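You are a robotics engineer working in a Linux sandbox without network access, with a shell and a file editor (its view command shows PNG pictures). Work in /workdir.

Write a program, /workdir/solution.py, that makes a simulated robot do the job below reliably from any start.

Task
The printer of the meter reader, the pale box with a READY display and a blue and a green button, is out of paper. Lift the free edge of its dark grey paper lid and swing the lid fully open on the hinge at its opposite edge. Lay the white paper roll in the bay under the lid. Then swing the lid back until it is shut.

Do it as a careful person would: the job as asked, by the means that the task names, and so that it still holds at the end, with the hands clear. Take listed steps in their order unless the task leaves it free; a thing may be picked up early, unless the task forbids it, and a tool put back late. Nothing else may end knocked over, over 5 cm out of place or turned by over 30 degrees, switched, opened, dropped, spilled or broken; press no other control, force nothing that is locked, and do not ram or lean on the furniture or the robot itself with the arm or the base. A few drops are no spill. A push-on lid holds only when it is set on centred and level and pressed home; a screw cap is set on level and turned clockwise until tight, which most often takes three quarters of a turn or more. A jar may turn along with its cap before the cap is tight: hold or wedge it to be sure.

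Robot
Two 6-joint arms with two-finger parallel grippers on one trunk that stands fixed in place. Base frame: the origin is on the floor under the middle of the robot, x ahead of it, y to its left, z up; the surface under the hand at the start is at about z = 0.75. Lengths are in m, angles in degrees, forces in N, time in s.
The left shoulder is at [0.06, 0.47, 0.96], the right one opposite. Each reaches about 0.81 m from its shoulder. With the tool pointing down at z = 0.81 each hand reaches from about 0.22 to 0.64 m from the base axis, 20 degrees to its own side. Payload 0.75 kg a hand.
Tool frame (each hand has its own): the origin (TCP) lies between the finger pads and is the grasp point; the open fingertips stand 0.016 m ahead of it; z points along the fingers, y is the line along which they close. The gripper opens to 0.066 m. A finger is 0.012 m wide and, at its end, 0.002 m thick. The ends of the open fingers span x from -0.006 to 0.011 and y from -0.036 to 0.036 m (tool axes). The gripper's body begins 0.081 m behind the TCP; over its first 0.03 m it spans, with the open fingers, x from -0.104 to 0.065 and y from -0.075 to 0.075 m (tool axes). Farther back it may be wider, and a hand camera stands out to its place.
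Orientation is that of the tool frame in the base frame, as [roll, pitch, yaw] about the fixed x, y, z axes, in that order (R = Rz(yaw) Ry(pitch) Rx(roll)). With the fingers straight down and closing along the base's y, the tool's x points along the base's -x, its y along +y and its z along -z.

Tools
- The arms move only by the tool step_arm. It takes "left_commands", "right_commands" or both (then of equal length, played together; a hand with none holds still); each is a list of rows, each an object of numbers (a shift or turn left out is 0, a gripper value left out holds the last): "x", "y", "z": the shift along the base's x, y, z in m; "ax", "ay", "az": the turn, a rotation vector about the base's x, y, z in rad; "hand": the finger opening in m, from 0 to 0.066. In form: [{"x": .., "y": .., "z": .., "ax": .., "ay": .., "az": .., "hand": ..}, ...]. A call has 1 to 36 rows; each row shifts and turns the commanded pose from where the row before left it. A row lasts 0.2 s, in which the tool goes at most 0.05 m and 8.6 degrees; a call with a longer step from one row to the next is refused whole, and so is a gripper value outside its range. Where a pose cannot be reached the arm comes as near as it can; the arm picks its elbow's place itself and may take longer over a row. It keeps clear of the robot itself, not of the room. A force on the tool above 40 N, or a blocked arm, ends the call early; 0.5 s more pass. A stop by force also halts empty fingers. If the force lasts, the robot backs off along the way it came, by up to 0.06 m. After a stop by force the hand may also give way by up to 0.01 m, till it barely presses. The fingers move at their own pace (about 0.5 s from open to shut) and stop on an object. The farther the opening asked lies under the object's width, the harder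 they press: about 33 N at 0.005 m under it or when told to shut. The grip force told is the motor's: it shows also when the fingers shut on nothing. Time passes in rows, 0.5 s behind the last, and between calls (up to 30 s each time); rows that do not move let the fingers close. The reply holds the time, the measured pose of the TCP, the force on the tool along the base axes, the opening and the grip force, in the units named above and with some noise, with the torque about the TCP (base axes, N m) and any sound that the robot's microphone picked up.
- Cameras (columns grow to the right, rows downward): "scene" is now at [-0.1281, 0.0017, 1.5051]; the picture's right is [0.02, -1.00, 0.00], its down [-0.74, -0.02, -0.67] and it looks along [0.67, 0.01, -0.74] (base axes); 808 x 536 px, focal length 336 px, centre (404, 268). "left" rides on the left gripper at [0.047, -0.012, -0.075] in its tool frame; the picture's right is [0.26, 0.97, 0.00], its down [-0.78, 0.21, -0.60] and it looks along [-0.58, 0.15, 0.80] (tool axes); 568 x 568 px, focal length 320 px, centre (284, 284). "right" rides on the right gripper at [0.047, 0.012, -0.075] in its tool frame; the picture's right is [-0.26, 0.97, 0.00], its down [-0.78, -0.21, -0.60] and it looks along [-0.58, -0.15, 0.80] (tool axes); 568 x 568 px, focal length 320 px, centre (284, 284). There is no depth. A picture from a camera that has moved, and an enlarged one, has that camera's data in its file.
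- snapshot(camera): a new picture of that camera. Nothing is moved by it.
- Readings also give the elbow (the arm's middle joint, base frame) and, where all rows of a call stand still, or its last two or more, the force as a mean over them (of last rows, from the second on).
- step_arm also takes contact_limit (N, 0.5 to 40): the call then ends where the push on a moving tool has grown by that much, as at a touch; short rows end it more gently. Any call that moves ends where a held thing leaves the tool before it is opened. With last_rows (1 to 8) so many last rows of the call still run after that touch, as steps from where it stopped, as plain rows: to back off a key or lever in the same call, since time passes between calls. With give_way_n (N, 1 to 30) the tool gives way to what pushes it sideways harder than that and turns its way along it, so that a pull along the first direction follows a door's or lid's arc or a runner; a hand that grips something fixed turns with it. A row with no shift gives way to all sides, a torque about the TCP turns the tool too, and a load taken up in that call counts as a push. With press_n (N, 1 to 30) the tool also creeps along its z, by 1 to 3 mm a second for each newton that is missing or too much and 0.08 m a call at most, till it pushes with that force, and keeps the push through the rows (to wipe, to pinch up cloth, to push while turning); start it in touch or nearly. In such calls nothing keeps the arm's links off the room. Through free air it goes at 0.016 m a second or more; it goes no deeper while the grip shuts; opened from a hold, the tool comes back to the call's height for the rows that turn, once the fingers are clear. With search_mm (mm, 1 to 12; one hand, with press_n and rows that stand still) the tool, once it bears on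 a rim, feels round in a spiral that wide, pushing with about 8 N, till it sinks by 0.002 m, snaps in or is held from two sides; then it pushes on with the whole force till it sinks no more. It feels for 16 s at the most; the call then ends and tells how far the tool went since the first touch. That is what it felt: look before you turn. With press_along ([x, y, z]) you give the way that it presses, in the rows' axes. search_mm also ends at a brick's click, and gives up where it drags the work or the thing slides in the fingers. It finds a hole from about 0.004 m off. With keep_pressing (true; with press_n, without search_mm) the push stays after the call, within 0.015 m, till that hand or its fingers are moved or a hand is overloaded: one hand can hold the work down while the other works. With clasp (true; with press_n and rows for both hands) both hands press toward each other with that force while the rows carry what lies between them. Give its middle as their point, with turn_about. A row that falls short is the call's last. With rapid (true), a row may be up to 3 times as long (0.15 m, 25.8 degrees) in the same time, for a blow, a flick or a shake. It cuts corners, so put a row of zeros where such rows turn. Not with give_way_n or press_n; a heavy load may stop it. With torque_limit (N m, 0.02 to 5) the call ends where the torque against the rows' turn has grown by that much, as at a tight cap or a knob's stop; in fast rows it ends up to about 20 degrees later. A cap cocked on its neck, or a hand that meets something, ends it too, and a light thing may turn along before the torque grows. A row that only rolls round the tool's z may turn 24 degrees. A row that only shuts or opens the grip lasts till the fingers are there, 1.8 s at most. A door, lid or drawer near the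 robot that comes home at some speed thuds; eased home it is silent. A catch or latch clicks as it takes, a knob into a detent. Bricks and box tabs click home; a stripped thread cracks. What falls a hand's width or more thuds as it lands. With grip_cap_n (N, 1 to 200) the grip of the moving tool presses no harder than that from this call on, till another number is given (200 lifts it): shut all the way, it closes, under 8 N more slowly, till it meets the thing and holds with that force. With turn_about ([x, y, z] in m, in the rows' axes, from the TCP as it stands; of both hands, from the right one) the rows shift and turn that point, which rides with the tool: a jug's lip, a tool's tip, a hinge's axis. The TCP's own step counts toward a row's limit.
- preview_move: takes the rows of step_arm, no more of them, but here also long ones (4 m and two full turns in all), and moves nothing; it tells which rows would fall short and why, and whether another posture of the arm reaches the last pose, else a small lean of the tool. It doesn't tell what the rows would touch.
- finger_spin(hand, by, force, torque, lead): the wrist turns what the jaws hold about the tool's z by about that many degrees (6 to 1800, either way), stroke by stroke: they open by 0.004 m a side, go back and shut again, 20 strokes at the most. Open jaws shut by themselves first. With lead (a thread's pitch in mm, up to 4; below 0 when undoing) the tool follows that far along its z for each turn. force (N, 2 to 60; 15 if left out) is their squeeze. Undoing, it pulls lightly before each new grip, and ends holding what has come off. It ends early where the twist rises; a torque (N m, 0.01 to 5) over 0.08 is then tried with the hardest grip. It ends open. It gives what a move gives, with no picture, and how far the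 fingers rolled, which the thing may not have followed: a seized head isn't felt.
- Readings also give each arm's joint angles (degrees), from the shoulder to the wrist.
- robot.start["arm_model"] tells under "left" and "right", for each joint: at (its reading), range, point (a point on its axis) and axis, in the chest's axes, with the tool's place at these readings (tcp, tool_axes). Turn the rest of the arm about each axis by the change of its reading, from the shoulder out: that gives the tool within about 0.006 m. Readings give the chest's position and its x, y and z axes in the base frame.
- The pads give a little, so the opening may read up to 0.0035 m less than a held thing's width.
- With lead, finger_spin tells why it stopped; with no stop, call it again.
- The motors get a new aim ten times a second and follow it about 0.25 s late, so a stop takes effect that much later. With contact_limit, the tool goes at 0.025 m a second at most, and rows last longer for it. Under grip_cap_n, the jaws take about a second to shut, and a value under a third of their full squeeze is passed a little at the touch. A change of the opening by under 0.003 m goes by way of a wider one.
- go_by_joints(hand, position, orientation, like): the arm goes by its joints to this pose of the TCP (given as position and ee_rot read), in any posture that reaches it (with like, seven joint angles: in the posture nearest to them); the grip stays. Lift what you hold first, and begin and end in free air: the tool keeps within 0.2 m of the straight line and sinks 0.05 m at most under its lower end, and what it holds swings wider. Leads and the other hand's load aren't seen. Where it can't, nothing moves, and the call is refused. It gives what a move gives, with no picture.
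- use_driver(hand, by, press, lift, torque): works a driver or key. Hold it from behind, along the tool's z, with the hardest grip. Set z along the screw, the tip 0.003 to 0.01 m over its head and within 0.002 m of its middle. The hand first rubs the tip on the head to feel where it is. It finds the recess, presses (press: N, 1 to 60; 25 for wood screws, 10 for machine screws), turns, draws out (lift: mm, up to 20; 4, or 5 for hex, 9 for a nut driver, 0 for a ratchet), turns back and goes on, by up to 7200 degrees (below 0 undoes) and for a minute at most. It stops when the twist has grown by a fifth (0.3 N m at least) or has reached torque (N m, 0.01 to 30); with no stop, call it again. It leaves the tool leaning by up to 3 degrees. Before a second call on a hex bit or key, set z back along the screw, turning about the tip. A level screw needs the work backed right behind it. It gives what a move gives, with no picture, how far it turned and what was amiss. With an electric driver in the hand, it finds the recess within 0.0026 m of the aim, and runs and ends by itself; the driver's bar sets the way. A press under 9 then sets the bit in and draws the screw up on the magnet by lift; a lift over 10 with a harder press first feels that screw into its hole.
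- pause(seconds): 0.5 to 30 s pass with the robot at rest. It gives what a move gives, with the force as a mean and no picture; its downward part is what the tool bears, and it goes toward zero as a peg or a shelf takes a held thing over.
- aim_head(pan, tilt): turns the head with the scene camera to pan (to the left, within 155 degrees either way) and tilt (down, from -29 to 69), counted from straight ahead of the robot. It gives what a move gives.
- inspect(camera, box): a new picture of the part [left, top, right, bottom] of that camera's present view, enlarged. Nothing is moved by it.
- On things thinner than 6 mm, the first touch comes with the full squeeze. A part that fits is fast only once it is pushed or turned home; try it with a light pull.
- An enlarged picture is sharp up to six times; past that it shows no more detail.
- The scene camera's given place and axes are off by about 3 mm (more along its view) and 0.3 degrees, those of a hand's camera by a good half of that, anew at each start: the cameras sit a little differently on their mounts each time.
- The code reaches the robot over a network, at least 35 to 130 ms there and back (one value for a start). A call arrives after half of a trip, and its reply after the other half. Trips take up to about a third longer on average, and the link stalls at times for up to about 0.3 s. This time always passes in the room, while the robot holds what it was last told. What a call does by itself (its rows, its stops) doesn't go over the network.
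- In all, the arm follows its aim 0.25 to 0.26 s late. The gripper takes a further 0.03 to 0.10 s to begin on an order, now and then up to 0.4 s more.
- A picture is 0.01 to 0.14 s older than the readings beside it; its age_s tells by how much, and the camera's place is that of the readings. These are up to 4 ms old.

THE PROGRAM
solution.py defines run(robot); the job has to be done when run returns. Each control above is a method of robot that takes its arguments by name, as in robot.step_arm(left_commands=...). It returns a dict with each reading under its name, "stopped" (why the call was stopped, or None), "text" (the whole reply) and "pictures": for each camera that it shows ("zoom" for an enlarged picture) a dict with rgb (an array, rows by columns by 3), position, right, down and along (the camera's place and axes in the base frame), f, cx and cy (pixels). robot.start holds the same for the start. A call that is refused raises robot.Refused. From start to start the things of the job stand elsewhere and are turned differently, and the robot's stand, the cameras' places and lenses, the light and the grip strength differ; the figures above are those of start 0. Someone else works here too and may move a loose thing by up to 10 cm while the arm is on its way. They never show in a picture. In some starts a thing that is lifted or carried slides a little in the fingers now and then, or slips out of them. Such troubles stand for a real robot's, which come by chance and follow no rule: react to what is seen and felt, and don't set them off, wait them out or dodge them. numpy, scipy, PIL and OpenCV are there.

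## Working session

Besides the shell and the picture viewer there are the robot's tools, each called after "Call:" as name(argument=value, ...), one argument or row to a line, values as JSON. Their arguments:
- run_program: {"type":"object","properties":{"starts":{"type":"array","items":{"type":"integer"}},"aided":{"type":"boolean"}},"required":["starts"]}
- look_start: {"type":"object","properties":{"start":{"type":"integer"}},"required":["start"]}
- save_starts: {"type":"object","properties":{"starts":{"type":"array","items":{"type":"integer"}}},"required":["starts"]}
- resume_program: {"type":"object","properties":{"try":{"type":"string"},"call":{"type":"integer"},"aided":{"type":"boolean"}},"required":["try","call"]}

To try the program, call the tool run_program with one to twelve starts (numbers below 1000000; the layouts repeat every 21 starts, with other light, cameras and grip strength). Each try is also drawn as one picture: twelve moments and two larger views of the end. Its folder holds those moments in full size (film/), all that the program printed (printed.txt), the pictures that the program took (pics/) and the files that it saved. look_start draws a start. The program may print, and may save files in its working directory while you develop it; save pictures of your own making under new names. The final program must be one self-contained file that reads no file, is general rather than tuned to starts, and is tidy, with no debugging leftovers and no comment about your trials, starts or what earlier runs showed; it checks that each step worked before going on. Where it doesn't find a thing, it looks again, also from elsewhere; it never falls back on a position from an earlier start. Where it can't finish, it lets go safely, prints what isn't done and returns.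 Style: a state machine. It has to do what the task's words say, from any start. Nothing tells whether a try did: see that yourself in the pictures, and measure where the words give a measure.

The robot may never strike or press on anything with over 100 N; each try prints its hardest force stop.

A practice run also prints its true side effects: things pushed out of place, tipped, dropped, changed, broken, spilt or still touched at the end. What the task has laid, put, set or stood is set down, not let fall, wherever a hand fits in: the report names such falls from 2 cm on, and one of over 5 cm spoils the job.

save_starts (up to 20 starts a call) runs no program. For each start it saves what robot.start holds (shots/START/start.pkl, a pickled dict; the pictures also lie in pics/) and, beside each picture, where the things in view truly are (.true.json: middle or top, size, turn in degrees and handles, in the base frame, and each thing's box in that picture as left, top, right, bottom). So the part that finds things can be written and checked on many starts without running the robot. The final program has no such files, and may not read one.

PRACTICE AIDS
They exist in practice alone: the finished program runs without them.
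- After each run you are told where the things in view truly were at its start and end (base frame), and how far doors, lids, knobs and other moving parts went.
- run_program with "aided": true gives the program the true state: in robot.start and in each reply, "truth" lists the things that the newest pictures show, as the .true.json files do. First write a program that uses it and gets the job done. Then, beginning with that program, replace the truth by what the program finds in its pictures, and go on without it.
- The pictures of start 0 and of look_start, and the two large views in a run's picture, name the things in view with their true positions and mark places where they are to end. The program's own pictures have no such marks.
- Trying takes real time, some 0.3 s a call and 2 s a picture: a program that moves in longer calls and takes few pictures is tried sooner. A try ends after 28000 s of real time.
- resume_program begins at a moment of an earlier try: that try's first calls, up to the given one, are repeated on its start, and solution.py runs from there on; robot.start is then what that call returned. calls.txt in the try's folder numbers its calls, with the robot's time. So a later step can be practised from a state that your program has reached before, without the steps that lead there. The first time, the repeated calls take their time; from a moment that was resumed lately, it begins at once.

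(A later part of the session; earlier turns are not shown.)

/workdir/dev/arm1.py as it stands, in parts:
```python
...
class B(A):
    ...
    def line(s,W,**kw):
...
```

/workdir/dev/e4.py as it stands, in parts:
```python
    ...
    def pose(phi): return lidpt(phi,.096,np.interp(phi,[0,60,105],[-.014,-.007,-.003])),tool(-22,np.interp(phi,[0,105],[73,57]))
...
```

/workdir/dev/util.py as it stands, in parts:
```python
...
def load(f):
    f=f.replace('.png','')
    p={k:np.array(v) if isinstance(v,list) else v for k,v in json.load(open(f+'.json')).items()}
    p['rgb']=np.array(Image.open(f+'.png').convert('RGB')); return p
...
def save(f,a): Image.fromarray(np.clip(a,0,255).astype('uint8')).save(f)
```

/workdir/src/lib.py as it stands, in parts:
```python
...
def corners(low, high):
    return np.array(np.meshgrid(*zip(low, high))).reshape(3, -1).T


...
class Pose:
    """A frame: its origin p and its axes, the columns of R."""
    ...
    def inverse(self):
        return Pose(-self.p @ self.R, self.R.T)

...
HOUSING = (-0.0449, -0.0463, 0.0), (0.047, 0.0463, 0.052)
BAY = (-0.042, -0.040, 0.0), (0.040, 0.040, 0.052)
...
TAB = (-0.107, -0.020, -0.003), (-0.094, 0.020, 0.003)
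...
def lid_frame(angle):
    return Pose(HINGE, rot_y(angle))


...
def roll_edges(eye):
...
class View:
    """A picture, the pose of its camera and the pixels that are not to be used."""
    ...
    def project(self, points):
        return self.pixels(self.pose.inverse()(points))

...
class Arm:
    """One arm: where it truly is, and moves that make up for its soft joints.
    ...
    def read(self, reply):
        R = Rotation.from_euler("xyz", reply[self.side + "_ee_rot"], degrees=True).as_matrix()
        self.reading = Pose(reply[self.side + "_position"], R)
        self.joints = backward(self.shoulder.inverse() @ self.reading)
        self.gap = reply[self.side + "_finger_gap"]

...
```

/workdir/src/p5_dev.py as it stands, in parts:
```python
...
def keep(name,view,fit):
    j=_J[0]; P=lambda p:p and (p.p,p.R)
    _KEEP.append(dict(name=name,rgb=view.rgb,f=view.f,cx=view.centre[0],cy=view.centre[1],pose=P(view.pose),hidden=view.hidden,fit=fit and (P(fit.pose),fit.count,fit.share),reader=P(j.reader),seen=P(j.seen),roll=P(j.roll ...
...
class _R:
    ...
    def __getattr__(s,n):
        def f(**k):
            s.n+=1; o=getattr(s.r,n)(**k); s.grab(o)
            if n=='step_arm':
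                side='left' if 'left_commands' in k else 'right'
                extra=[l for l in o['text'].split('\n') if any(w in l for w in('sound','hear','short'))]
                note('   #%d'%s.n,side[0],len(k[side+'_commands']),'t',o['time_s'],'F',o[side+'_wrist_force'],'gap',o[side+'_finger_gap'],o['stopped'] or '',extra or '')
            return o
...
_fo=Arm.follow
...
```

```bash
cd /workdir; cut -c1-150 runs/009_start0/log.txt; tail -22 runs/009_start4/log.txt | cut -c1-170
```

```text
STATE park
   #1 l 9 t 2.4 F [11.9, -0.9, 9.0] gap 0.066  
      miss [-1.21 -1.9   3.81] a [0, -22, 105, -1, 97, 0] droop [0.2, -0.1, -0.6, 0.0, 0.6, 0.0]
   #2 r 12 t 5.5 F [12.8, 0.4, 6.4] gap 0.066  
      miss [0.99 1.   8.61] a [0, -22, 104, 1, 97, 0] droop [-0.4, 0.2, -1.5, 0.0, 1.1, -0.2]
STATE find_reader
truth lid -0.0
STATE calibrate
   #6 l 27 t 13.2 F [-16.1, 11.8, 1.5] gap 0.066  
      miss [ -6.79   0.19 -17.62] a [-38, 37, 75, 38, 49, 111] droop [-0.0, 1.3, -0.7, -0.9, 1.6, 0.8]
sight 211 0.995 1.506 [ 0.28  1.87 -1.11]
   #8 l 36 t 21.5 F [-14.4, 5.8, 1.6] gap 0.066  
   #9 l 15 t 25.1 F [-24.6, 7.6, -0.9] gap 0.066  
      miss [ 0.94  6.12 -4.26] a [-19, 42, 63, -35, 52, -106] droop [-0.2, 0.7, 0.5, 0.0, 0.4, -0.1]
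sight 228 0.991 3.774 [-1.13 -0.4  -5.1 ]
   #11 l 11 t 28.2 F [17.4, -15.3, -2.9] gap 0.066  
      miss [ 1.22  0.36 -2.39] a [-39, 37, 74, 7, 43, -95] droop [-0.4, 0.8, 1.0, 0.7, -0.4, -1.0]
sight 256 0.981 1.494 [ 0.47 -0.56 -0.28]
   #13 l 7 t 30.6 F [-14.7, 16.8, 2.4] gap 0.066  
      miss [1.12 0.85 0.23] a [-48, 44, 69, 27, 59, -72] droop [0.0, 0.7, 1.0, 0.3, -0.6, -0.6]
sight 150 1.0 2.737 [-0.08  0.61  0.85]
fingers [[ 0.06 -0.19 -2.29]
 [ 0.18 -0.34 -2.14]
 [-0.14  0.05 -1.29]
 [ 0.4  -0.51 -2.83]]
cal [ 0.    0.16 -0.13 -0.47  1.14 -8.47 -0.11  0.04  0.    0.1  -0.01] [0.62 0.06 0.78] [0.62 0.06 0.78]
STATE open_lid
   #15 l 15 t 34.5 F [2.4, -3.7, 3.9] gap 0.0  
      miss [-2.58 -0.18  2.76] a [-54, 44, 92, 114, 43, -129] droop [-0.1, 0.1, 2.0, 1.1, -0.5, -1.2]
   #16 l 3 t 35.8 F [-10.4, 11.5, 7.8] gap 0.0  
      miss [3.32 0.41 0.79] a [-53, 48, 90, 115, 44, -131] droop [0.1, 0.4, 1.5, 1.4, -0.2, -1.1]
   #17 l 2 t 36.8 F [10.4, -14.2, -11.9] gap 0.0  
      miss [-0.48 -1.29 -1.21] a [-53, 48, 91, 115, 43, -131] droop [0.1, 0.6, 1.4, 1.7, -0.3, -1.3]
   #18 l 2 t 37.9 F [8.8, -12.2, -11.1] gap 0.0  
      miss [ 1.42  0.81 -0.71] a [-53, 48, 91, 114, 43, -131] droop [0.3, 0.7, 1.4, 1.8, -0.4, -1.5]
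   #19 l 2 t 38.9 F [10.3, -11.8, -10.9] gap 0.0  
      miss [-0.78 -0.29  0.19] a [-54, 47, 91, 114, 43, -130] droop [0.2, 0.6, 1.4, 1.7, -0.4, -1.3]
   #20 l 7 t 41.0 F [-14.2, 12.5, 7.6] gap 0.0  
      miss [-1.23  0.5   0.78] a [-50, 50, 85, 114, 40, -128] droop [0.1, 0.3, 1.8, 1.6, -0.4, -1.3]
hook [-54.25   0.5   41.74]
   #21 l 26 t 47.0 F [-12.9, 9.1, 4.5] gap 0.0  
      miss [-0.51 -1.53 -2.45] a [-43, 51, 61, 88, 28, -91] droop [0.2, 0.5, 1.9, 1.7, -0.9, -1.6]
   #22 l 8 t 49.3 F [-26.8, 19.0, 7.5] gap 0.0  
      miss [-1.16 -1.3  -0.84] a [-41, 55, 53, 82, 28, -84] droop [0.2, 0.5, 1.9, 1.7, -0.9, -1.6]
top [-78.96  -1.45  -2.8 ]
   #23 l 9 t 51.7 F [19.0, -15.5, -6.9] gap 0.0  
      miss [-0.03 -1.69 -0.87] a [-44, 43, 73, 94, 30, -99] droop [0.2, 0.6, 1.8, 1.8, -1.3, -1.8]
   #24 l 21 t 56.6 F [11.8, -1.3, 7.0] gap 0.0  
      miss [-2.21 -3.1  16.31] a [1, -23, 104, -3, 98, 3] droop [1.5, -0.3, 0.3, 0.9, -0.1, -0.9]
truth lid 105.0
lid 102.8 0.893
STATE find_roll
STATE grasp
   #29 l 17 t 62.6 F [-11.8, 15.9, 0.9] gap 0.066  
      miss [-17.29  -6.23  -8.34] a [-54, 38, 78, -30, 62, -78] droop [0.0, 0.2, 0.9, 1.1, -0.7, -0.9]
   #31 l 3 t 64.0 F [-10.4, 15.8, 4.0] gap 0.066  
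      miss [-4.05 -0.92 -3.7 ] a [-55, 43, 77, -32, 57, -77] droop [-0.4, 0.6, 0.9, 1.2, -0.6, -0.8]
   #32 l 2 t 65.1 F [13.4, -17.4, -6.6] gap 0.066  
      miss [0.55 0.18 0.3 ] a [-55, 42, 78, -32, 57, -77] droop [-0.4, 0.3, 1.3, 1.1, -0.6, -0.8]
   #34 l 8 t 67.6 F [-9.4, 16.6, 4.0] gap 0.066  
      miss [ 0.47 -1.27  0.9 ] a [-57, 47, 76, -33, 53, -77] droop [-0.4, 0.3, 1.3, 1.0, -0.8, -0.8]
   #35 l 2 t 68.6 F [3.3, -4.4, 2.5] gap 0.066  
      miss [-1.03  0.33 -1.3 ] a [-57, 47, 76, -33, 53, -77] droop [-0.4, 0.3, 1.6, 0.9, -1.0, -0.8]
   #36 l 2 t 69.6 F [-11.9, 17.5, 4.1] gap 0.066  
      miss [1.67 0.53 1.1 ] a [-56, 47, 76, -33, 54, -77] droop [-0.2, 0.3, 1.5, 0.8, -0.9, -0.7]
   #37 l 2 t 70.7 F [4.0, -2.9, 3.2] gap 0.066  
      miss [-2.03 -0.27 -1.9 ] a [-57, 47, 76, -33, 53, -77] droop [-0.5, 0.3, 1.9, 0.8, -1.3, -0.5]
   #38 l 2 t 71.7 F [-6.0, 8.0, 2.6] gap 0.066  
      miss [-0.13  1.23 -1.5 ] a [-57, 47, 76, -33, 53, -77] droop [-0.5, 0.3, 2.1, 0.9, -1.4, -0.6]
   #39 l 1 t 73.3 F [-7.9, 11.1, 2.2] gap 0.041  
grip [ 3.39 -0.37 14.03] 0.041
   #40 l 4 t 74.7 F [-0.3, 1.1, -9.7] gap 0.041  
      miss [ 2.87 -0.47  3.57] a [-56, 43, 75, -32, 57, -79] droop [-0.5, 0.1, 1.7, 0.9, -1.1, -0.6]
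held (np.int64(25), np.float64(0.423728813559322)) [ 3.39 -0.37 14.03] 27.943 0.041
STATE lay
   #42 l 11 t 77.8 F [15.2, -13.1, -8.4] gap 0.041  
      miss [ 1.98  1.07 -2.12] a [-43, 33, 95, -19, 19, -103] droop [-0.4, 0.6, 0.8, 1.8, -0.3, -1.5]
   #44 l 20 t 82.7 F [-29.0, 18.2, -1.4] gap 0.041  
      miss [-0.93  1.68 -4.08] a [-32, 55, 44, -17, 48, -100] droop [-0.3, 0.6, 1.5, 1.6, -0.5, -1.3]
held (np.int64(56), np.float64(1.0)) [ 5.69  0.88 19.1 ] 27.925 0.041
sight 92 0.911 1.124 [-0.51 -0.43 -0.02]
   #47 l 4 t 84.5 F [-32.2, 18.2, 1.3] gap 0.041  
      miss [ 0.16 -0.23  0.44] a [-31, 62, 37, -18, 50, -99] droop [-0.3, 0.5, 1.7, 1.4, -0.7, -1.0]
   #48 l 4 t 85.9 F [-20.9, 11.6, 7.2] gap 0.041  
      miss [ 0.49 -1.34  7.49] a [-31, 63, 36, -18, 49, -100] droop [-0.3, 0.5, 1.7, 1.4, -0.7, -1.0]
lay [13.64 -7.73 36.71] [12.87 -6.18 29.  ] [-31.19  63.39  36.03 -18.42  48.86 -99.56]
   #49 l 1 t 87.3 F [-6.1, 4.3, 7.9] gap 0.045  
   #50 l 14 t 88.5 F [-25.3, 13.2, -0.3] gap 0.045 stopped in row 3 (left hand): the force on the tool passed its limit at 40 N (the readings are from
roll 46 0.605 [0.16 0.35 4.25]
   #30 l 6 t 60.5 F [3.3, -1.5, 4.5] gap 0.066  
      miss [-1.26 -1.27 -0.58] a [-43, 48, 75, -28, 75, -53] droop [-0.2, -0.4, 2.4, 0.3, -1.4, 0.0]
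   #31 l 2 t 61.5 F [-16.7, 14.3, 3.6] gap 0.066  
      miss [0.74 0.23 0.22] a [-43, 48, 74, -27, 76, -53] droop [-0.1, -0.2, 2.0, 0.3, -1.1, 0.0]
   #32 l 1 t 62.9 F [-16.6, 13.2, 3.6] gap 0.041  
grip [ 2.69 -0.03 13.76] 0.041
   #33 l 4 t 64.3 F [5.1, -5.1, -8.7] gap 0.041  
      miss [ 1.77 -0.37  0.16] a [-43, 45, 74, -27, 80, -55] droop [-0.1, -0.2, 1.9, 0.2, -1.3, -0.0]
held (np.int64(24), np.float64(0.4528301886792453)) [ 3.   -1.08 11.89] 28.391 0.041
STATE lay
   #35 l 19 t 69.0 F [1.8, -0.4, 4.0] gap 0.041  
      miss [ 0.53  0.85 -3.06] a [-42, 33, 96, -14, 17, -119] droop [-0.4, 0.3, 1.1, 1.1, -0.4, -0.9]
   #37 l 19 t 73.5 F [-28.2, 16.6, -0.6] gap 0.041  
      miss [-1.73  3.98 -7.23] a [-32, 55, 46, -16, 46, -111] droop [-0.4, 0.3, 2.0, 1.7, -0.4, -1.5]
held (np.int64(53), np.float64(1.0)) [ 6.1  -1.28  9.07] 28.471 0.041
sight 77 0.906 0.615 [ 0.96 -1.17 -0.41]
   #40 l 4 t 75.2 F [-26.6, 16.4, 3.7] gap 0.041  
      miss [0.87 1.   1.72] a [-31, 61, 42, -17, 41, -109] droop [-0.3, -0.1, 2.7, 1.6, -1.0, -1.5]
   #41 l 2 t 76.3 F [-30.1, 18.6, 2.5] gap 0.041  
      miss [0.87 0.1  1.02] a [-31, 61, 41, -17, 42, -108] droop [-0.3, -0.1, 2.5, 1.7, -0.9, -1.3]
   #42 l 5 t 77.9 F [6.2, -2.7, 0.6] gap 0.041 stopped in row 5 (left hand): the force on the tool passed its limit at 40 N (the readings are from after the stop); the co
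```

View /workdir/runs/009_start4/film.png

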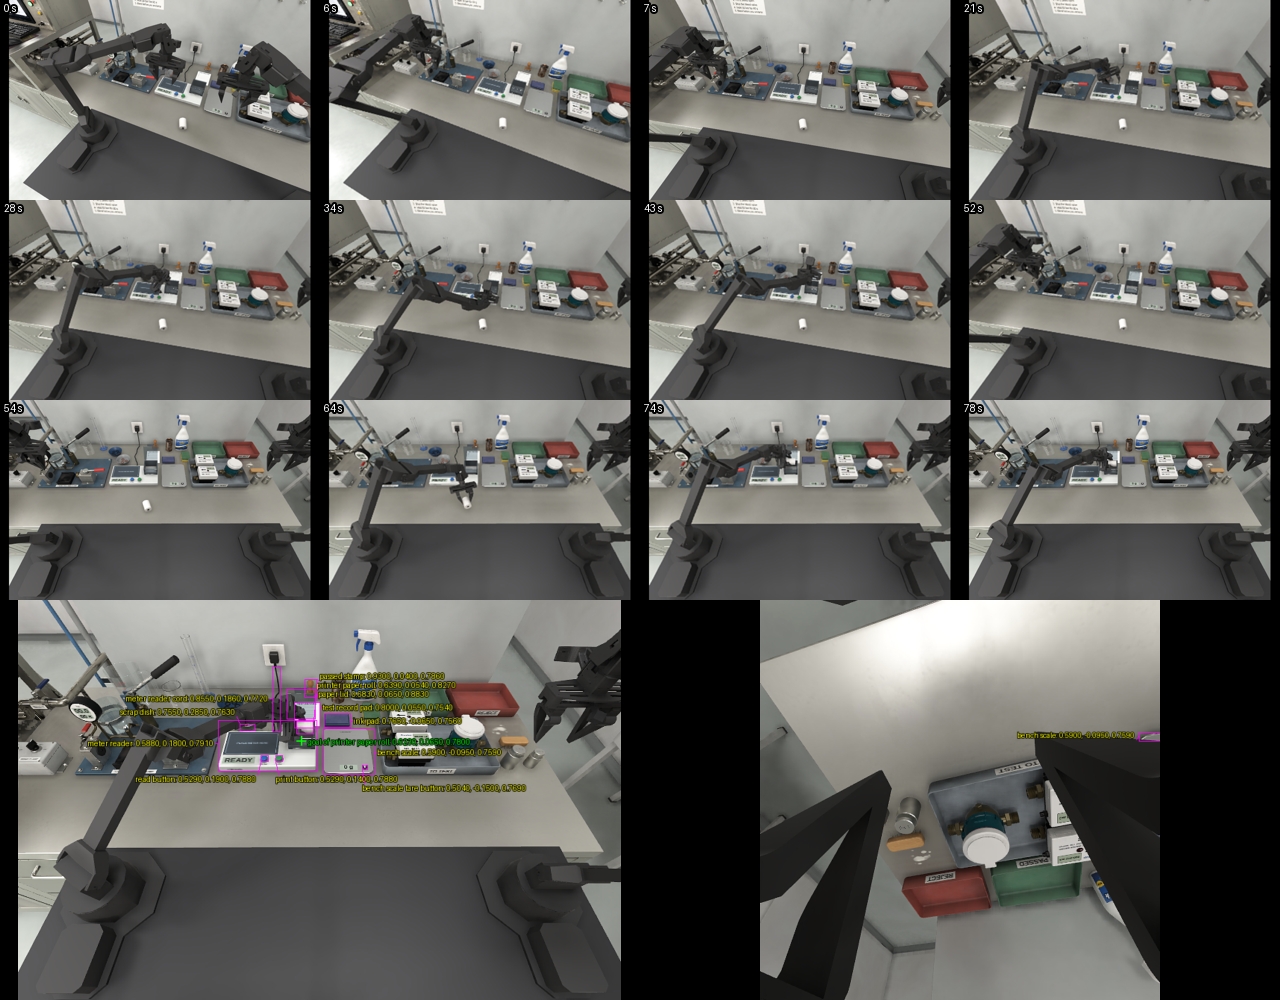

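```bash
cd /workdir/src; cat > dv.py <<'EOF'
exec(open('/workdir/src/lib.py').read())
import pickle,glob,sys
from PIL import Image
np.set_printoptions(precision=2,suppress=True,linewidth=170)
def PP(t): return Pose(*t) if t else None
def kept(run):
    out=[]
    for k in pickle.load(open(glob.glob(f'/workdir/runs/{run}')[0]+'/keep.pkl','rb')):
        v=View(k,PP(k['pose'])); v.hidden=k['hidden']; k['view']=v
        for n in('reader','seen','roll','held','tool'): k[n]=PP(k[n])
        out.append(k)
    return out
def dots(im,px,col=(255,0,0),r=1):
    for p in px:
        if np.abs(p).max()<5000: cv2.circle(im,tuple(int(x*16-8) for x in p),r*16,col,-1,cv2.LINE_AA,4)
def shade(v):
    im=v.rgb.copy(); c,_=cv2.findContours(v.hidden,cv2.RETR_LIST,cv2.CHAIN_APPROX_NONE); cv2.drawContours(im,c,-1,(0,160,255),1); return im
def mosaic(ims,cols,h,f='/workdir/pics/a.png'):
    ims=[cv2.resize(i,(int(i.shape[1]*h/i.shape[0]),h),interpolation=cv2.INTER_AREA) for i in ims]
    rows=[np.hstack(ims[i:i+cols]) for i in range(0,len(ims),cols)]; w=max(r.shape[1] for r in rows)
    Image.fromarray(np.vstack([np.pad(r,((0,0),(0,w-r.shape[1]),(0,0))) for r in rows])).save(f)
EOF
cat > t3.py <<'EOF'
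from dv import *
ims=[]
for run in ('009_start0','009_start4'):
    for k in kept(run):
        if k['name'] in('roll','held'):
            v=k['view']; im=shade(v)
            if k['fit']:
                p=PP(k['fit'][0]); dots(im,v.project(p(roll_edges(p.inverse()(v.pose.p))[:,:3])))
            ims.append(im)
mosaic(ims,4,400)
EOF
python3 t3.py
```

```text
(no output)
```

View /workdir/pics/a.png

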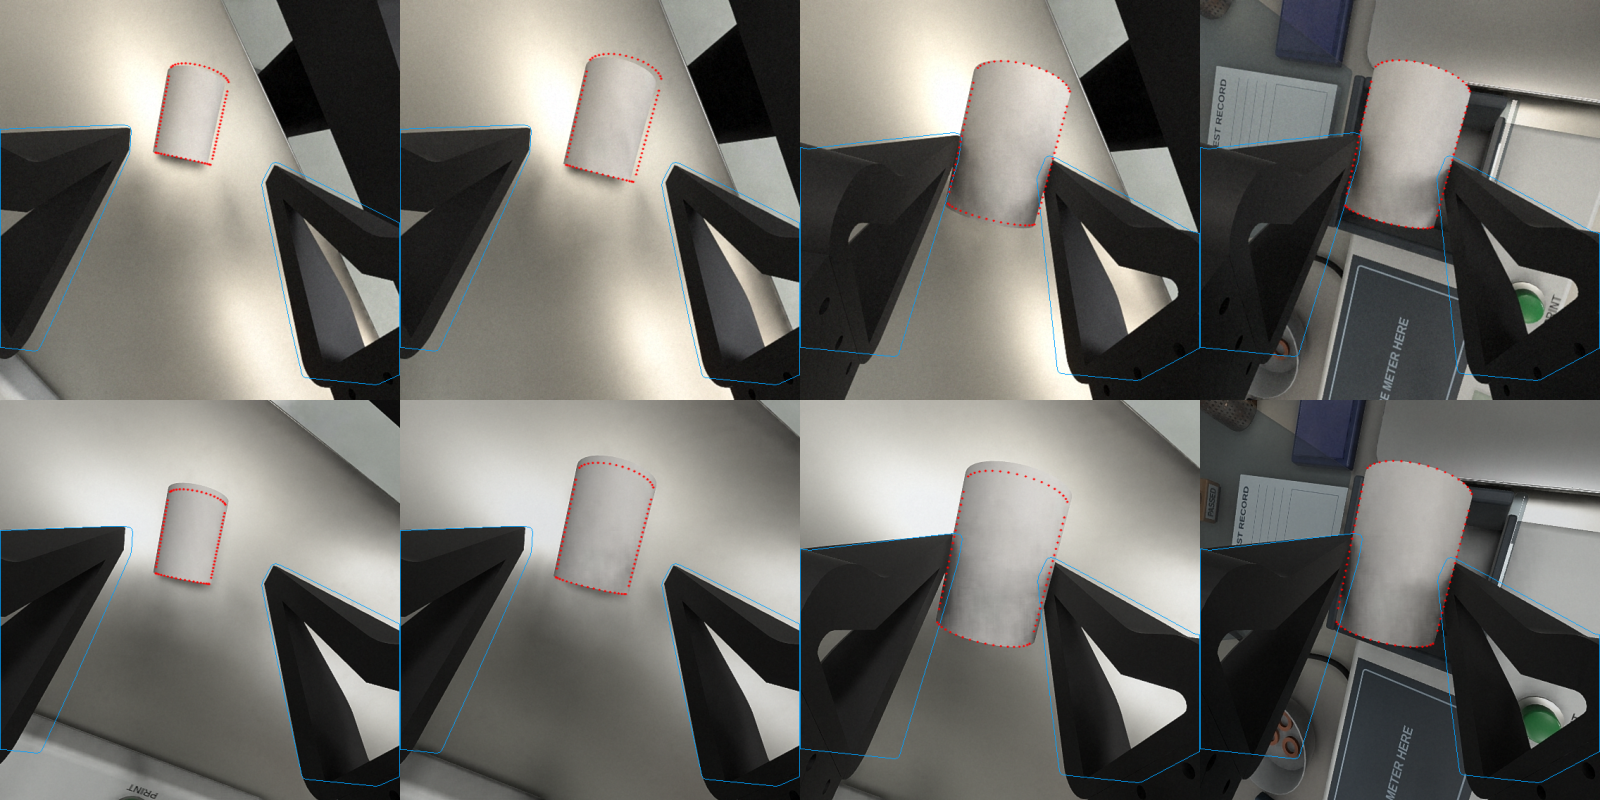

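```bash
cd /workdir/src; cat > t4.py <<'EOF'
from dv import *
def box(im,v,pose,b,S,o,col):
    c=corners(*b)
    for i in range(8):
        for j in range(i):
            if (c[i]!=c[j]).sum()==1:
                a,d=((v.project(pose(c[[i,j]]))-o)*S*16).astype(int); cv2.line(im,tuple(a),tuple(d),col,1,cv2.LINE_AA,4)
ims=[]
K=[k for k in kept('009_start0') if k['name']=='reader' and k['fit']]
for k in K[:4]+K[-1:]:
    v=k['view']; rd=v.pose@PP(k['fit'][0]); px=v.project(rd(corners(*HOUSING))); o=px.mean(0).astype(int)-100; S=2.5; o=np.clip(o,0,367)
    if k is K[-1]: o=np.array([330,90])
    im=cv2.resize(v.rgb[o[1]:o[1]+200,o[0]:o[0]+200],None,fx=S,fy=S,interpolation=cv2.INTER_CUBIC); im=(255*(im/255)**.7).astype('u1')
    box(im,v,rd,HOUSING,S,o,(255,0,0)); box(im,v,rd,BAY,S,o,(0,255,0))
    if k is not K[-1]: box(im,v,rd@lid_frame(0),TAB,S,o,(0,128,255))
    ims.append(im)
k=[k for k in kept('009_start0') if k['name']=='zoom'][1]; v=k['view']; rd=PP(k['fit'][0]); o=v.project(rd([0,0,.07])).astype(int)-150;S=500/300
im=cv2.resize(v.rgb[o[1]:o[1]+300,o[0]:o[0]+300],None,fx=S,fy=S,interpolation=cv2.INTER_CUBIC); box(im,v,rd,HOUSING,S,o,(255,0,0)); box(im,v,rd,BAY,S,o,(0,255,0));box(im,v,rd@lid_frame(105),TAB,S,o,(0,128,255)); ims.append(im)
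mosaic(ims,3,500)
EOF
python3 t4.py
```

```text
(no output)
```

View /workdir/pics/a.png

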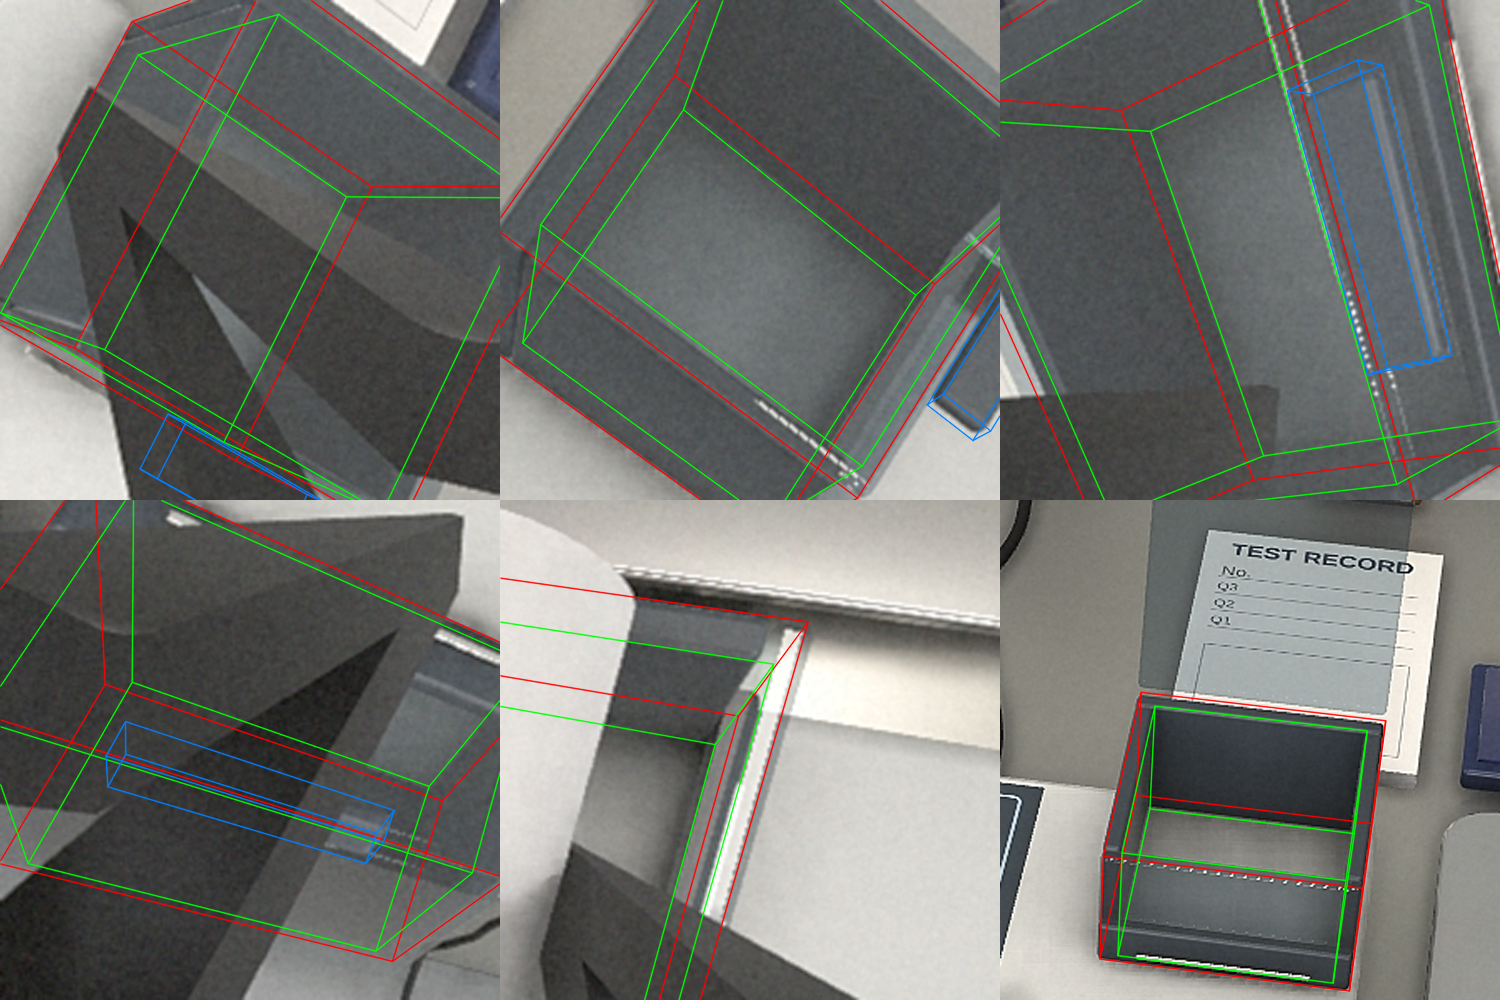

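```bash
cd /workdir/src; cat > x1.py <<'EOF'
def run(robot):
    r=_R(robot); arm=Arm(r,'left'); out=[]
    def go(q,pace):
        try: _fo(arm,[q],pace); st=''
        except Interrupted as e: st='!'
        return st
    def F(): return np.linalg.norm(r.last['left_wrist_force'])
    for a3 in (62,52,44,36,28):
        q=np.array([-32,47+(62-a3)*.35,a3,-17,48,-100.]); st=go(q,.02); st+=go(q,.02); line='a3 %d %s|'%(a3,st)
        for pace in (.004,.02):
            for d in ((1,-1),(-1,1),(1,1),(-1,-1)):
                q=q+np.r_[0,np.array(d)*3,0,0,0]; st=go(q,pace); line+=' %.0f%s'%(F(),st)
            line+=' |'
        out.append(line)
    print('\n'.join(out))
EOF
sed -i 's/s.n+=1; o=getattr(s.r,n)(\*\*k); s.grab(o)/s.n+=1; o=getattr(s.r,n)(**k); s.grab(o); s.last=o/' p5_dev.py; cat lib.py p5_dev.py x1.py > ../solution.py
```

```text
(no output)
```

Call:
run_program(
  starts=[0,1,2,3,4],
)

```text
start 0: the program ran to its end; ended at 87 s after 50 calls; force stops 9, the hardest at 40 N; side effects: none; picture: runs/010_start0/film.png
truly, at the start (base frame, m): paper lid middle [0.62, 0.065, 0.835], turned to -0.0 degrees (shut 0.0, open 105.0); printer paper roll middle [0.274, -0.033, 0.771], turned -132.0 degrees; bench scale tare button middle [0.504, -0.15, 0.769], slid to -0.0 (shut 0.0, open 0.002); ultrasonic water meter middle [0.538, -0.307, 0.803], turned -90.0 degrees; bench scale middle [0.59, -0.095, 0.759], turned -90.0 degrees; read button middle [0.529, 0.19, 0.788], slid to -0.0 (shut 0.0, open 0.004); print button middle [0.529, 0.14, 0.788], slid to -0.0 (shut 0.0, open 0.004); tester clamp lever middle [0.55, 0.44, 0.846], turned to 0.0 degrees (shut 0.0, open 90.0); meter reader middle [0.588, 0.18, 0.791], turned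 -90.0 degrees; ultrasonic water meter middle [0.66, -0.307, 0.803], turned -90.0 degrees
truly, at the end (base frame, m): paper lid middle [0.662, 0.064, 0.879], turned to 63.5 degrees (shut 0.0, open 105.0); printer paper roll middle [0.274, -0.033, 0.771], turned -132.0 degrees; paper roll bay top [0.637, 0.062, 0.78], turned -87.0 degrees; print button middle [0.539, 0.132, 0.788], slid to -0.0 (shut 0.0, open 0.004); meter reader middle [0.596, 0.175, 0.791], turned -87.0 degrees; read button middle [0.537, 0.182, 0.788], slid to -0.0 (shut 0.0, open 0.004); test record pad middle [0.8, 0.055, 0.754], turned -90.0 degrees; bench scale middle [0.59, -0.095, 0.759], turned -90.0 degrees; ink pad middle [0.765, -0.065, 0.756], turned -90.0 degrees; meter reader cord middle [0.861, 0.188, 0.772]; worn fibre washer middle [0.755, 0.267, 0.755], turned -90.0 degrees; bench scale tare button middle [0.504, -0.15, 0.769], slid to -0.0 (shut 0.0, open 0.002); scrap dish middle [0.755, 0.285, 0.763], turned -90.0 degrees; strainer basket middle [0.9, -0.075, 0.795], turned -90.0 degrees; worn fibre washer middle [0.739, 0.294, 0.755], turned -90.0 degrees; passed stamp middle [0.93, 0.04, 0.786], turned -90.0 degrees
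truly, parts that move: paper lid turns from 0 (shut) to 105 (open) degrees: -0 at the start, -0 to 63.5 on the way, 63.5 at the end; bench scale tare button slides from 0 (shut) to 2 (open) mm: -0 at the start, -0 to -0 on the way, -0 at the end; read button slides from 0 (shut) to 4 (open) mm: -0 at the start, -0 to -0 on the way, -0 at the end; print button slides from 0 (shut) to 4 (open) mm: -0 at the start, -0 to -0 on the way, -0 at the end; tester clamp lever turns from 0 (shut) to 90 (open) degrees: 0 at the start, 0 to 0 on the way, 0 at the end; spray bottle trigger turns from 0 (shut) to 20 (open) degrees: -0 at the start, -0 to -0 on the way, -0 at the end
a3 62 | 33 28 4! 29 | 32 27 9! 14 |
a3 52 | 32 33 34 15 | 36 32 34 18 |
a3 44 !| 34 39 30 15 | 32 38 9 12 |
a3 36 | 35 33! 28 11 | 33 30! 9 15 |
a3 28 !| 35 33! 36 30! | 32 37 26! 17 |

start 1: the program ran to its end; ended at 88 s after 50 calls; force stops 1, the hardest at 40 N; side effects: none; picture: runs/010_start1/film.png
truly, at the start (base frame, m): paper lid middle [0.62, 0.065, 0.835], turned to -0.0 degrees (shut 0.0, open 105.0); printer paper roll middle [0.371, 0.147, 0.771], turned -178.0 degrees; bench scale tare button middle [0.504, -0.15, 0.769], slid to -0.0 (shut 0.0, open 0.002); print button middle [0.529, 0.14, 0.788], slid to -0.0 (shut 0.0, open 0.004); read button middle [0.529, 0.19, 0.788], slid to -0.0 (shut 0.0, open 0.004); ultrasonic water meter middle [0.538, -0.307, 0.803], turned -90.0 degrees
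truly, at the end (base frame, m): paper lid middle [0.66, 0.064, 0.881], turned to 67.8 degrees (shut 0.0, open 105.0); printer paper roll middle [0.371, 0.147, 0.771], turned -178.0 degrees; paper roll bay top [0.632, 0.063, 0.78], turned -88.0 degrees; print button middle [0.535, 0.135, 0.788], slid to -0.0 (shut 0.0, open 0.004); meter reader middle [0.592, 0.177, 0.791], turned -88.0 degrees; test record pad middle [0.8, 0.055, 0.754], turned -90.0 degrees; read button middle [0.534, 0.184, 0.788], slid to -0.0 (shut 0.0, open 0.004); bench scale middle [0.59, -0.095, 0.759], turned -90.0 degrees; ink pad middle [0.765, -0.065, 0.756], turned -90.0 degrees; meter reader cord middle [0.859, 0.187, 0.772]; worn fibre washer middle [0.755, 0.267, 0.755], turned -90.0 degrees; bench scale tare button middle [0.504, -0.15, 0.769], slid to -0.0 (shut 0.0, open 0.002); strainer basket middle [0.9, -0.075, 0.795], turned -90.0 degrees; spray bottle trigger middle [0.915, -0.139, 0.975], turned to -0.0 degrees (shut 0.0, open 20.0); scrap dish middle [0.755, 0.285, 0.763], turned -90.0 degrees; passed stamp middle [0.93, 0.04, 0.786], turned -90.0 degrees
truly, parts that move: paper lid turns from 0 (shut) to 105 (open) degrees: -0 at the start, -0 to 67.8 on the way, 67.8 at the end; bench scale tare button slides from 0 (shut) to 2 (open) mm: -0 at the start, -0 to -0 on the way, -0 at the end; print button slides from 0 (shut) to 4 (open) mm: -0 at the start, -0 to -0 on the way, -0 at the end; read button slides from 0 (shut) to 4 (open) mm: -0 at the start, -0 to -0 on the way, -0 at the end; tester clamp lever turns from 0 (shut) to 90 (open) degrees: 0 at the start, 0 to 0 on the way, 0 at the end; spray bottle trigger turns from 0 (shut) to 20 (open) degrees: -0 at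 the start, -0 to -0 on the way, -0 at the end
a3 62 | 22 24 28 15 | 36 26 12! 17 |
a3 52 | 25 29 18 7 | 32 25 28 8 |
a3 44 | 25 34 12 7 | 26 26 23 8 |
a3 36 | 31 36 8 7 | 24 26 9 22 |
a3 28 | 26 34 10 8 | 7 35 10 6 |

start 2: the program ran to its end; ended at 88 s after 50 calls; force stops 2, the hardest at 40 N; side effects: none; picture: runs/010_start2/film.png
truly, at the start (base frame, m): paper lid middle [0.62, 0.065, 0.835], turned to -0.0 degrees (shut 0.0, open 105.0); printer paper roll middle [0.23, -0.046, 0.771], turned 77.0 degrees; bench scale tare button middle [0.504, -0.15, 0.769], slid to -0.0 (shut 0.0, open 0.002); ultrasonic water meter middle [0.538, -0.307, 0.803], turned -90.0 degrees; bench scale middle [0.59, -0.095, 0.759], turned -90.0 degrees; read button middle [0.529, 0.19, 0.788], slid to -0.0 (shut 0.0, open 0.004); print button middle [0.529, 0.14, 0.788], slid to -0.0 (shut 0.0, open 0.004); ultrasonic water meter middle [0.66, -0.307, 0.803], turned -90.0 degrees; meter reader middle [0.588, 0.18, 0.791], turned -90.0 degrees; tester clamp lever middle [0.55, 0.439, 0.846], turned to 0.0 degrees (shut 0.0, open 90.0)
truly, at the end (base frame, m): paper lid middle [0.66, 0.064, 0.88], turned to 64.7 degrees (shut 0.0, open 105.0); printer paper roll middle [0.23, -0.046, 0.771], turned 77.0 degrees; paper roll bay top [0.634, 0.063, 0.78], turned -88.0 degrees; print button middle [0.537, 0.134, 0.788], slid to -0.0 (shut 0.0, open 0.004); meter reader middle [0.594, 0.176, 0.791], turned -88.0 degrees; bench scale middle [0.59, -0.095, 0.759], turned -90.0 degrees; read button middle [0.535, 0.184, 0.788], slid to -0.0 (shut 0.0, open 0.004); test record pad middle [0.8, 0.055, 0.754], turned -90.0 degrees; ink pad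 middle [0.765, -0.065, 0.756], turned -90.0 degrees; bench scale tare button middle [0.504, -0.15, 0.769], slid to -0.0 (shut 0.0, open 0.002); meter reader cord middle [0.859, 0.187, 0.772]; worn fibre washer middle [0.755, 0.267, 0.755], turned -90.0 degrees; strainer basket middle [0.9, -0.075, 0.795], turned -90.0 degrees; scrap dish middle [0.755, 0.285, 0.763], turned -90.0 degrees; worn fibre washer middle [0.739, 0.294, 0.755], turned -90.0 degrees; spray bottle trigger middle [0.915, -0.139, 0.975], turned to -0.0 degrees (shut 0.0, open 20.0)
truly, parts that move: paper lid turns from 0 (shut) to 105 (open) degrees: -0 at the start, -0 to 64.7 on the way, 64.7 at the end; bench scale tare button slides from 0 (shut) to 2 (open) mm: -0 at the start, -0 to -0 on the way, -0 at the end; read button slides from 0 (shut) to 4 (open) mm: -0 at the start, -0 to -0 on the way, -0 at the end; print button slides from 0 (shut) to 4 (open) mm: -0 at the start, -0 to -0 on the way, -0 at the end; tester clamp lever turns from 0 (shut) to 90 (open) degrees: 0 at the start, 0 to 0 on the way, 0 at the end; spray bottle trigger turns from 0 (shut) to 20 (open) degrees: -0 at the start, -0 to -0 on the way, -0 at the end
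a3 62 | 26 23 5! 25 | 25 25 16! 24 |
a3 52 | 21 28 14 5 | 26 29 28 9 |
a3 44 | 28 32 29 12 | 24 29 8 12 |
a3 36 | 31 39 17 9 | 31 35 8 9 |
a3 28 | 13 29 19 8 | 14 34 8 8 |

start 3: the program ran to its end; ended at 84 s after 50 calls; force stops 3, the hardest at 40 N; side effects: none; picture: runs/010_start3/film.png
truly, at the start (base frame, m): paper lid middle [0.62, 0.065, 0.835], turned to -0.0 degrees (shut 0.0, open 105.0); printer paper roll middle [0.274, -0.048, 0.771], turned 141.0 degrees; bench scale tare button middle [0.504, -0.15, 0.769], slid to -0.0 (shut 0.0, open 0.002); read button middle [0.529, 0.19, 0.788], slid to -0.0 (shut 0.0, open 0.004); print button middle [0.529, 0.14, 0.788], slid to -0.0 (shut 0.0, open 0.004); ultrasonic water meter middle [0.538, -0.307, 0.803], turned -90.0 degrees; bench scale middle [0.59, -0.095, 0.759], turned -90.0 degrees; meter reader middle [0.588, 0.18, 0.791], turned -90.0 degrees; tester clamp lever middle [0.55, 0.44, 0.846], turned to 0.0 degrees (shut 0.0, open 90.0)
truly, at the end (base frame, m): paper lid middle [0.621, 0.065, 0.835], turned to -0.0 degrees (shut 0.0, open 105.0); printer paper roll middle [0.274, -0.048, 0.771], turned 141.0 degrees; print button middle [0.529, 0.14, 0.788], slid to -0.0 (shut 0.0, open 0.004); meter reader middle [0.588, 0.18, 0.791], turned -90.0 degrees; test record pad middle [0.8, 0.055, 0.754], turned -90.0 degrees; bench scale middle [0.59, -0.095, 0.759], turned -90.0 degrees; ink pad middle [0.765, -0.065, 0.756], turned -90.0 degrees; read button middle [0.529, 0.19, 0.788], slid to -0.0 (shut 0.0, open 0.004); meter reader cord middle [0.855, 0.186, 0.772]; bench scale tare button middle [0.504, -0.15, 0.769], slid to -0.0 (shut 0.0, open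 0.002); worn fibre washer middle [0.755, 0.267, 0.755], turned -90.0 degrees; strainer basket middle [0.9, -0.075, 0.795], turned -90.0 degrees; spray bottle trigger middle [0.915, -0.138, 0.975], turned to -0.0 degrees (shut 0.0, open 20.0); scrap dish middle [0.755, 0.285, 0.763], turned -90.0 degrees; worn fibre washer middle [0.739, 0.294, 0.755], turned -90.0 degrees; passed stamp middle [0.93, 0.04, 0.786], turned -90.0 degrees
truly, parts that move: paper lid turns from 0 (shut) to 105 (open) degrees: -0 at the start, -0 to -0 on the way, -0 at the end; bench scale tare button slides from 0 (shut) to 2 (open) mm: -0 at the start, -0 to -0 on the way, -0 at the end; read button slides from 0 (shut) to 4 (open) mm: -0 at the start, -0 to -0 on the way, -0 at the end; print button slides from 0 (shut) to 4 (open) mm: -0 at the start, -0 to -0 on the way, -0 at the end; tester clamp lever turns from 0 (shut) to 90 (open) degrees: 0 at the start, 0 to 0 on the way, 0 at the end; spray bottle trigger turns from 0 (shut) to 20 (open) degrees: -0 at the start, -0 to -0 on the way, -0 at the end
a3 62 | 26 21 29 13 | 6! 24 15! 24 |
a3 52 | 29 30 35 27 | 32 33 21! 9 |
a3 44 | 29 35 12 7 | 23 31 26 9 |
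a3 36 | 31 38 5 8 | 32 37 4 9 |
a3 28 | 30 39 6 10 | 5 36 7 10 |

start 4: the program ran to its end; ended at 79 s after 50 calls; force stops 7, the hardest at 40 N; side effects: none; picture: runs/010_start4/film.png
truly, at the start (base frame, m): paper lid middle [0.62, 0.065, 0.835], turned to -0.0 degrees (shut 0.0, open 105.0); printer paper roll middle [0.325, 0.08, 0.771], turned -162.0 degrees; read button middle [0.529, 0.19, 0.788], slid to -0.0 (shut 0.0, open 0.004); print button middle [0.529, 0.14, 0.788], slid to -0.0 (shut 0.0, open 0.004); bench scale tare button middle [0.504, -0.15, 0.769], slid to -0.0 (shut 0.0, open 0.002); tester clamp lever middle [0.55, 0.44, 0.846], turned to 0.0 degrees (shut 0.0, open 90.0); meter reader middle [0.588, 0.18, 0.791], turned -90.0 degrees
truly, at the end (base frame, m): paper lid middle [0.62, 0.065, 0.835], turned to -0.0 degrees (shut 0.0, open 105.0); printer paper roll middle [0.325, 0.08, 0.771], turned -162.0 degrees; print button middle [0.529, 0.14, 0.788], slid to -0.0 (shut 0.0, open 0.004); meter reader middle [0.587, 0.18, 0.791], turned -90.0 degrees; bench scale middle [0.59, -0.095, 0.759], turned -90.0 degrees; test record pad middle [0.8, 0.055, 0.754], turned -90.0 degrees; ink pad middle [0.765, -0.065, 0.756], turned -90.0 degrees; read button middle [0.529, 0.19, 0.788], slid to -0.0 (shut 0.0, open 0.004); bench scale tare button middle [0.504, -0.15, 0.769], slid to -0.0 (shut 0.0, open 0.002); meter reader cord middle [0.855, 0.186, 0.772]; spray bottle trigger middle [0.915, -0.138, 0.975], turned to -0.0 degrees (shut 0.0, open 20.0); strainer basket middle [0.9, -0.075, 0.795], turned -90.0 degrees; worn fibre washer middle [0.755, 0.267, 0.755], turned -90.0 degrees; passed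 stamp middle [0.93, 0.04, 0.786], turned -90.0 degrees; scrap dish middle [0.755, 0.285, 0.763], turned -90.0 degrees; sponge middle [0.79, -0.2, 0.766]
truly, parts that move: paper lid turns from 0 (shut) to 105 (open) degrees: -0 at the start, -0 to -0 on the way, -0 at the end; read button slides from 0 (shut) to 4 (open) mm: -0 at the start, -0 to -0 on the way, -0 at the end; print button slides from 0 (shut) to 4 (open) mm: -0 at the start, -0 to -0 on the way, -0 at the end; bench scale tare button slides from 0 (shut) to 2 (open) mm: -0 at the start, -0 to -0 on the way, -0 at the end; tester clamp lever turns from 0 (shut) to 90 (open) degrees: 0 at the start, 0 to 0 on the way, 0 at the end; spray bottle trigger turns from 0 (shut) to 20 (open) degrees: -0 at the start, -0 to -0 on the way, -0 at the end
a3 62 | 27 29 8! 9 | 24 28 3! 26 |
a3 52 | 32 32 33 28 | 20! 32 12! 23 |
a3 44 | 32 37 15 5 | 33 35 30 9 |
a3 36 | 27 39 26! 6! | 33 39 3! 10 |
a3 28 | 21 18 7 20 | 9 25 13 19 |
```

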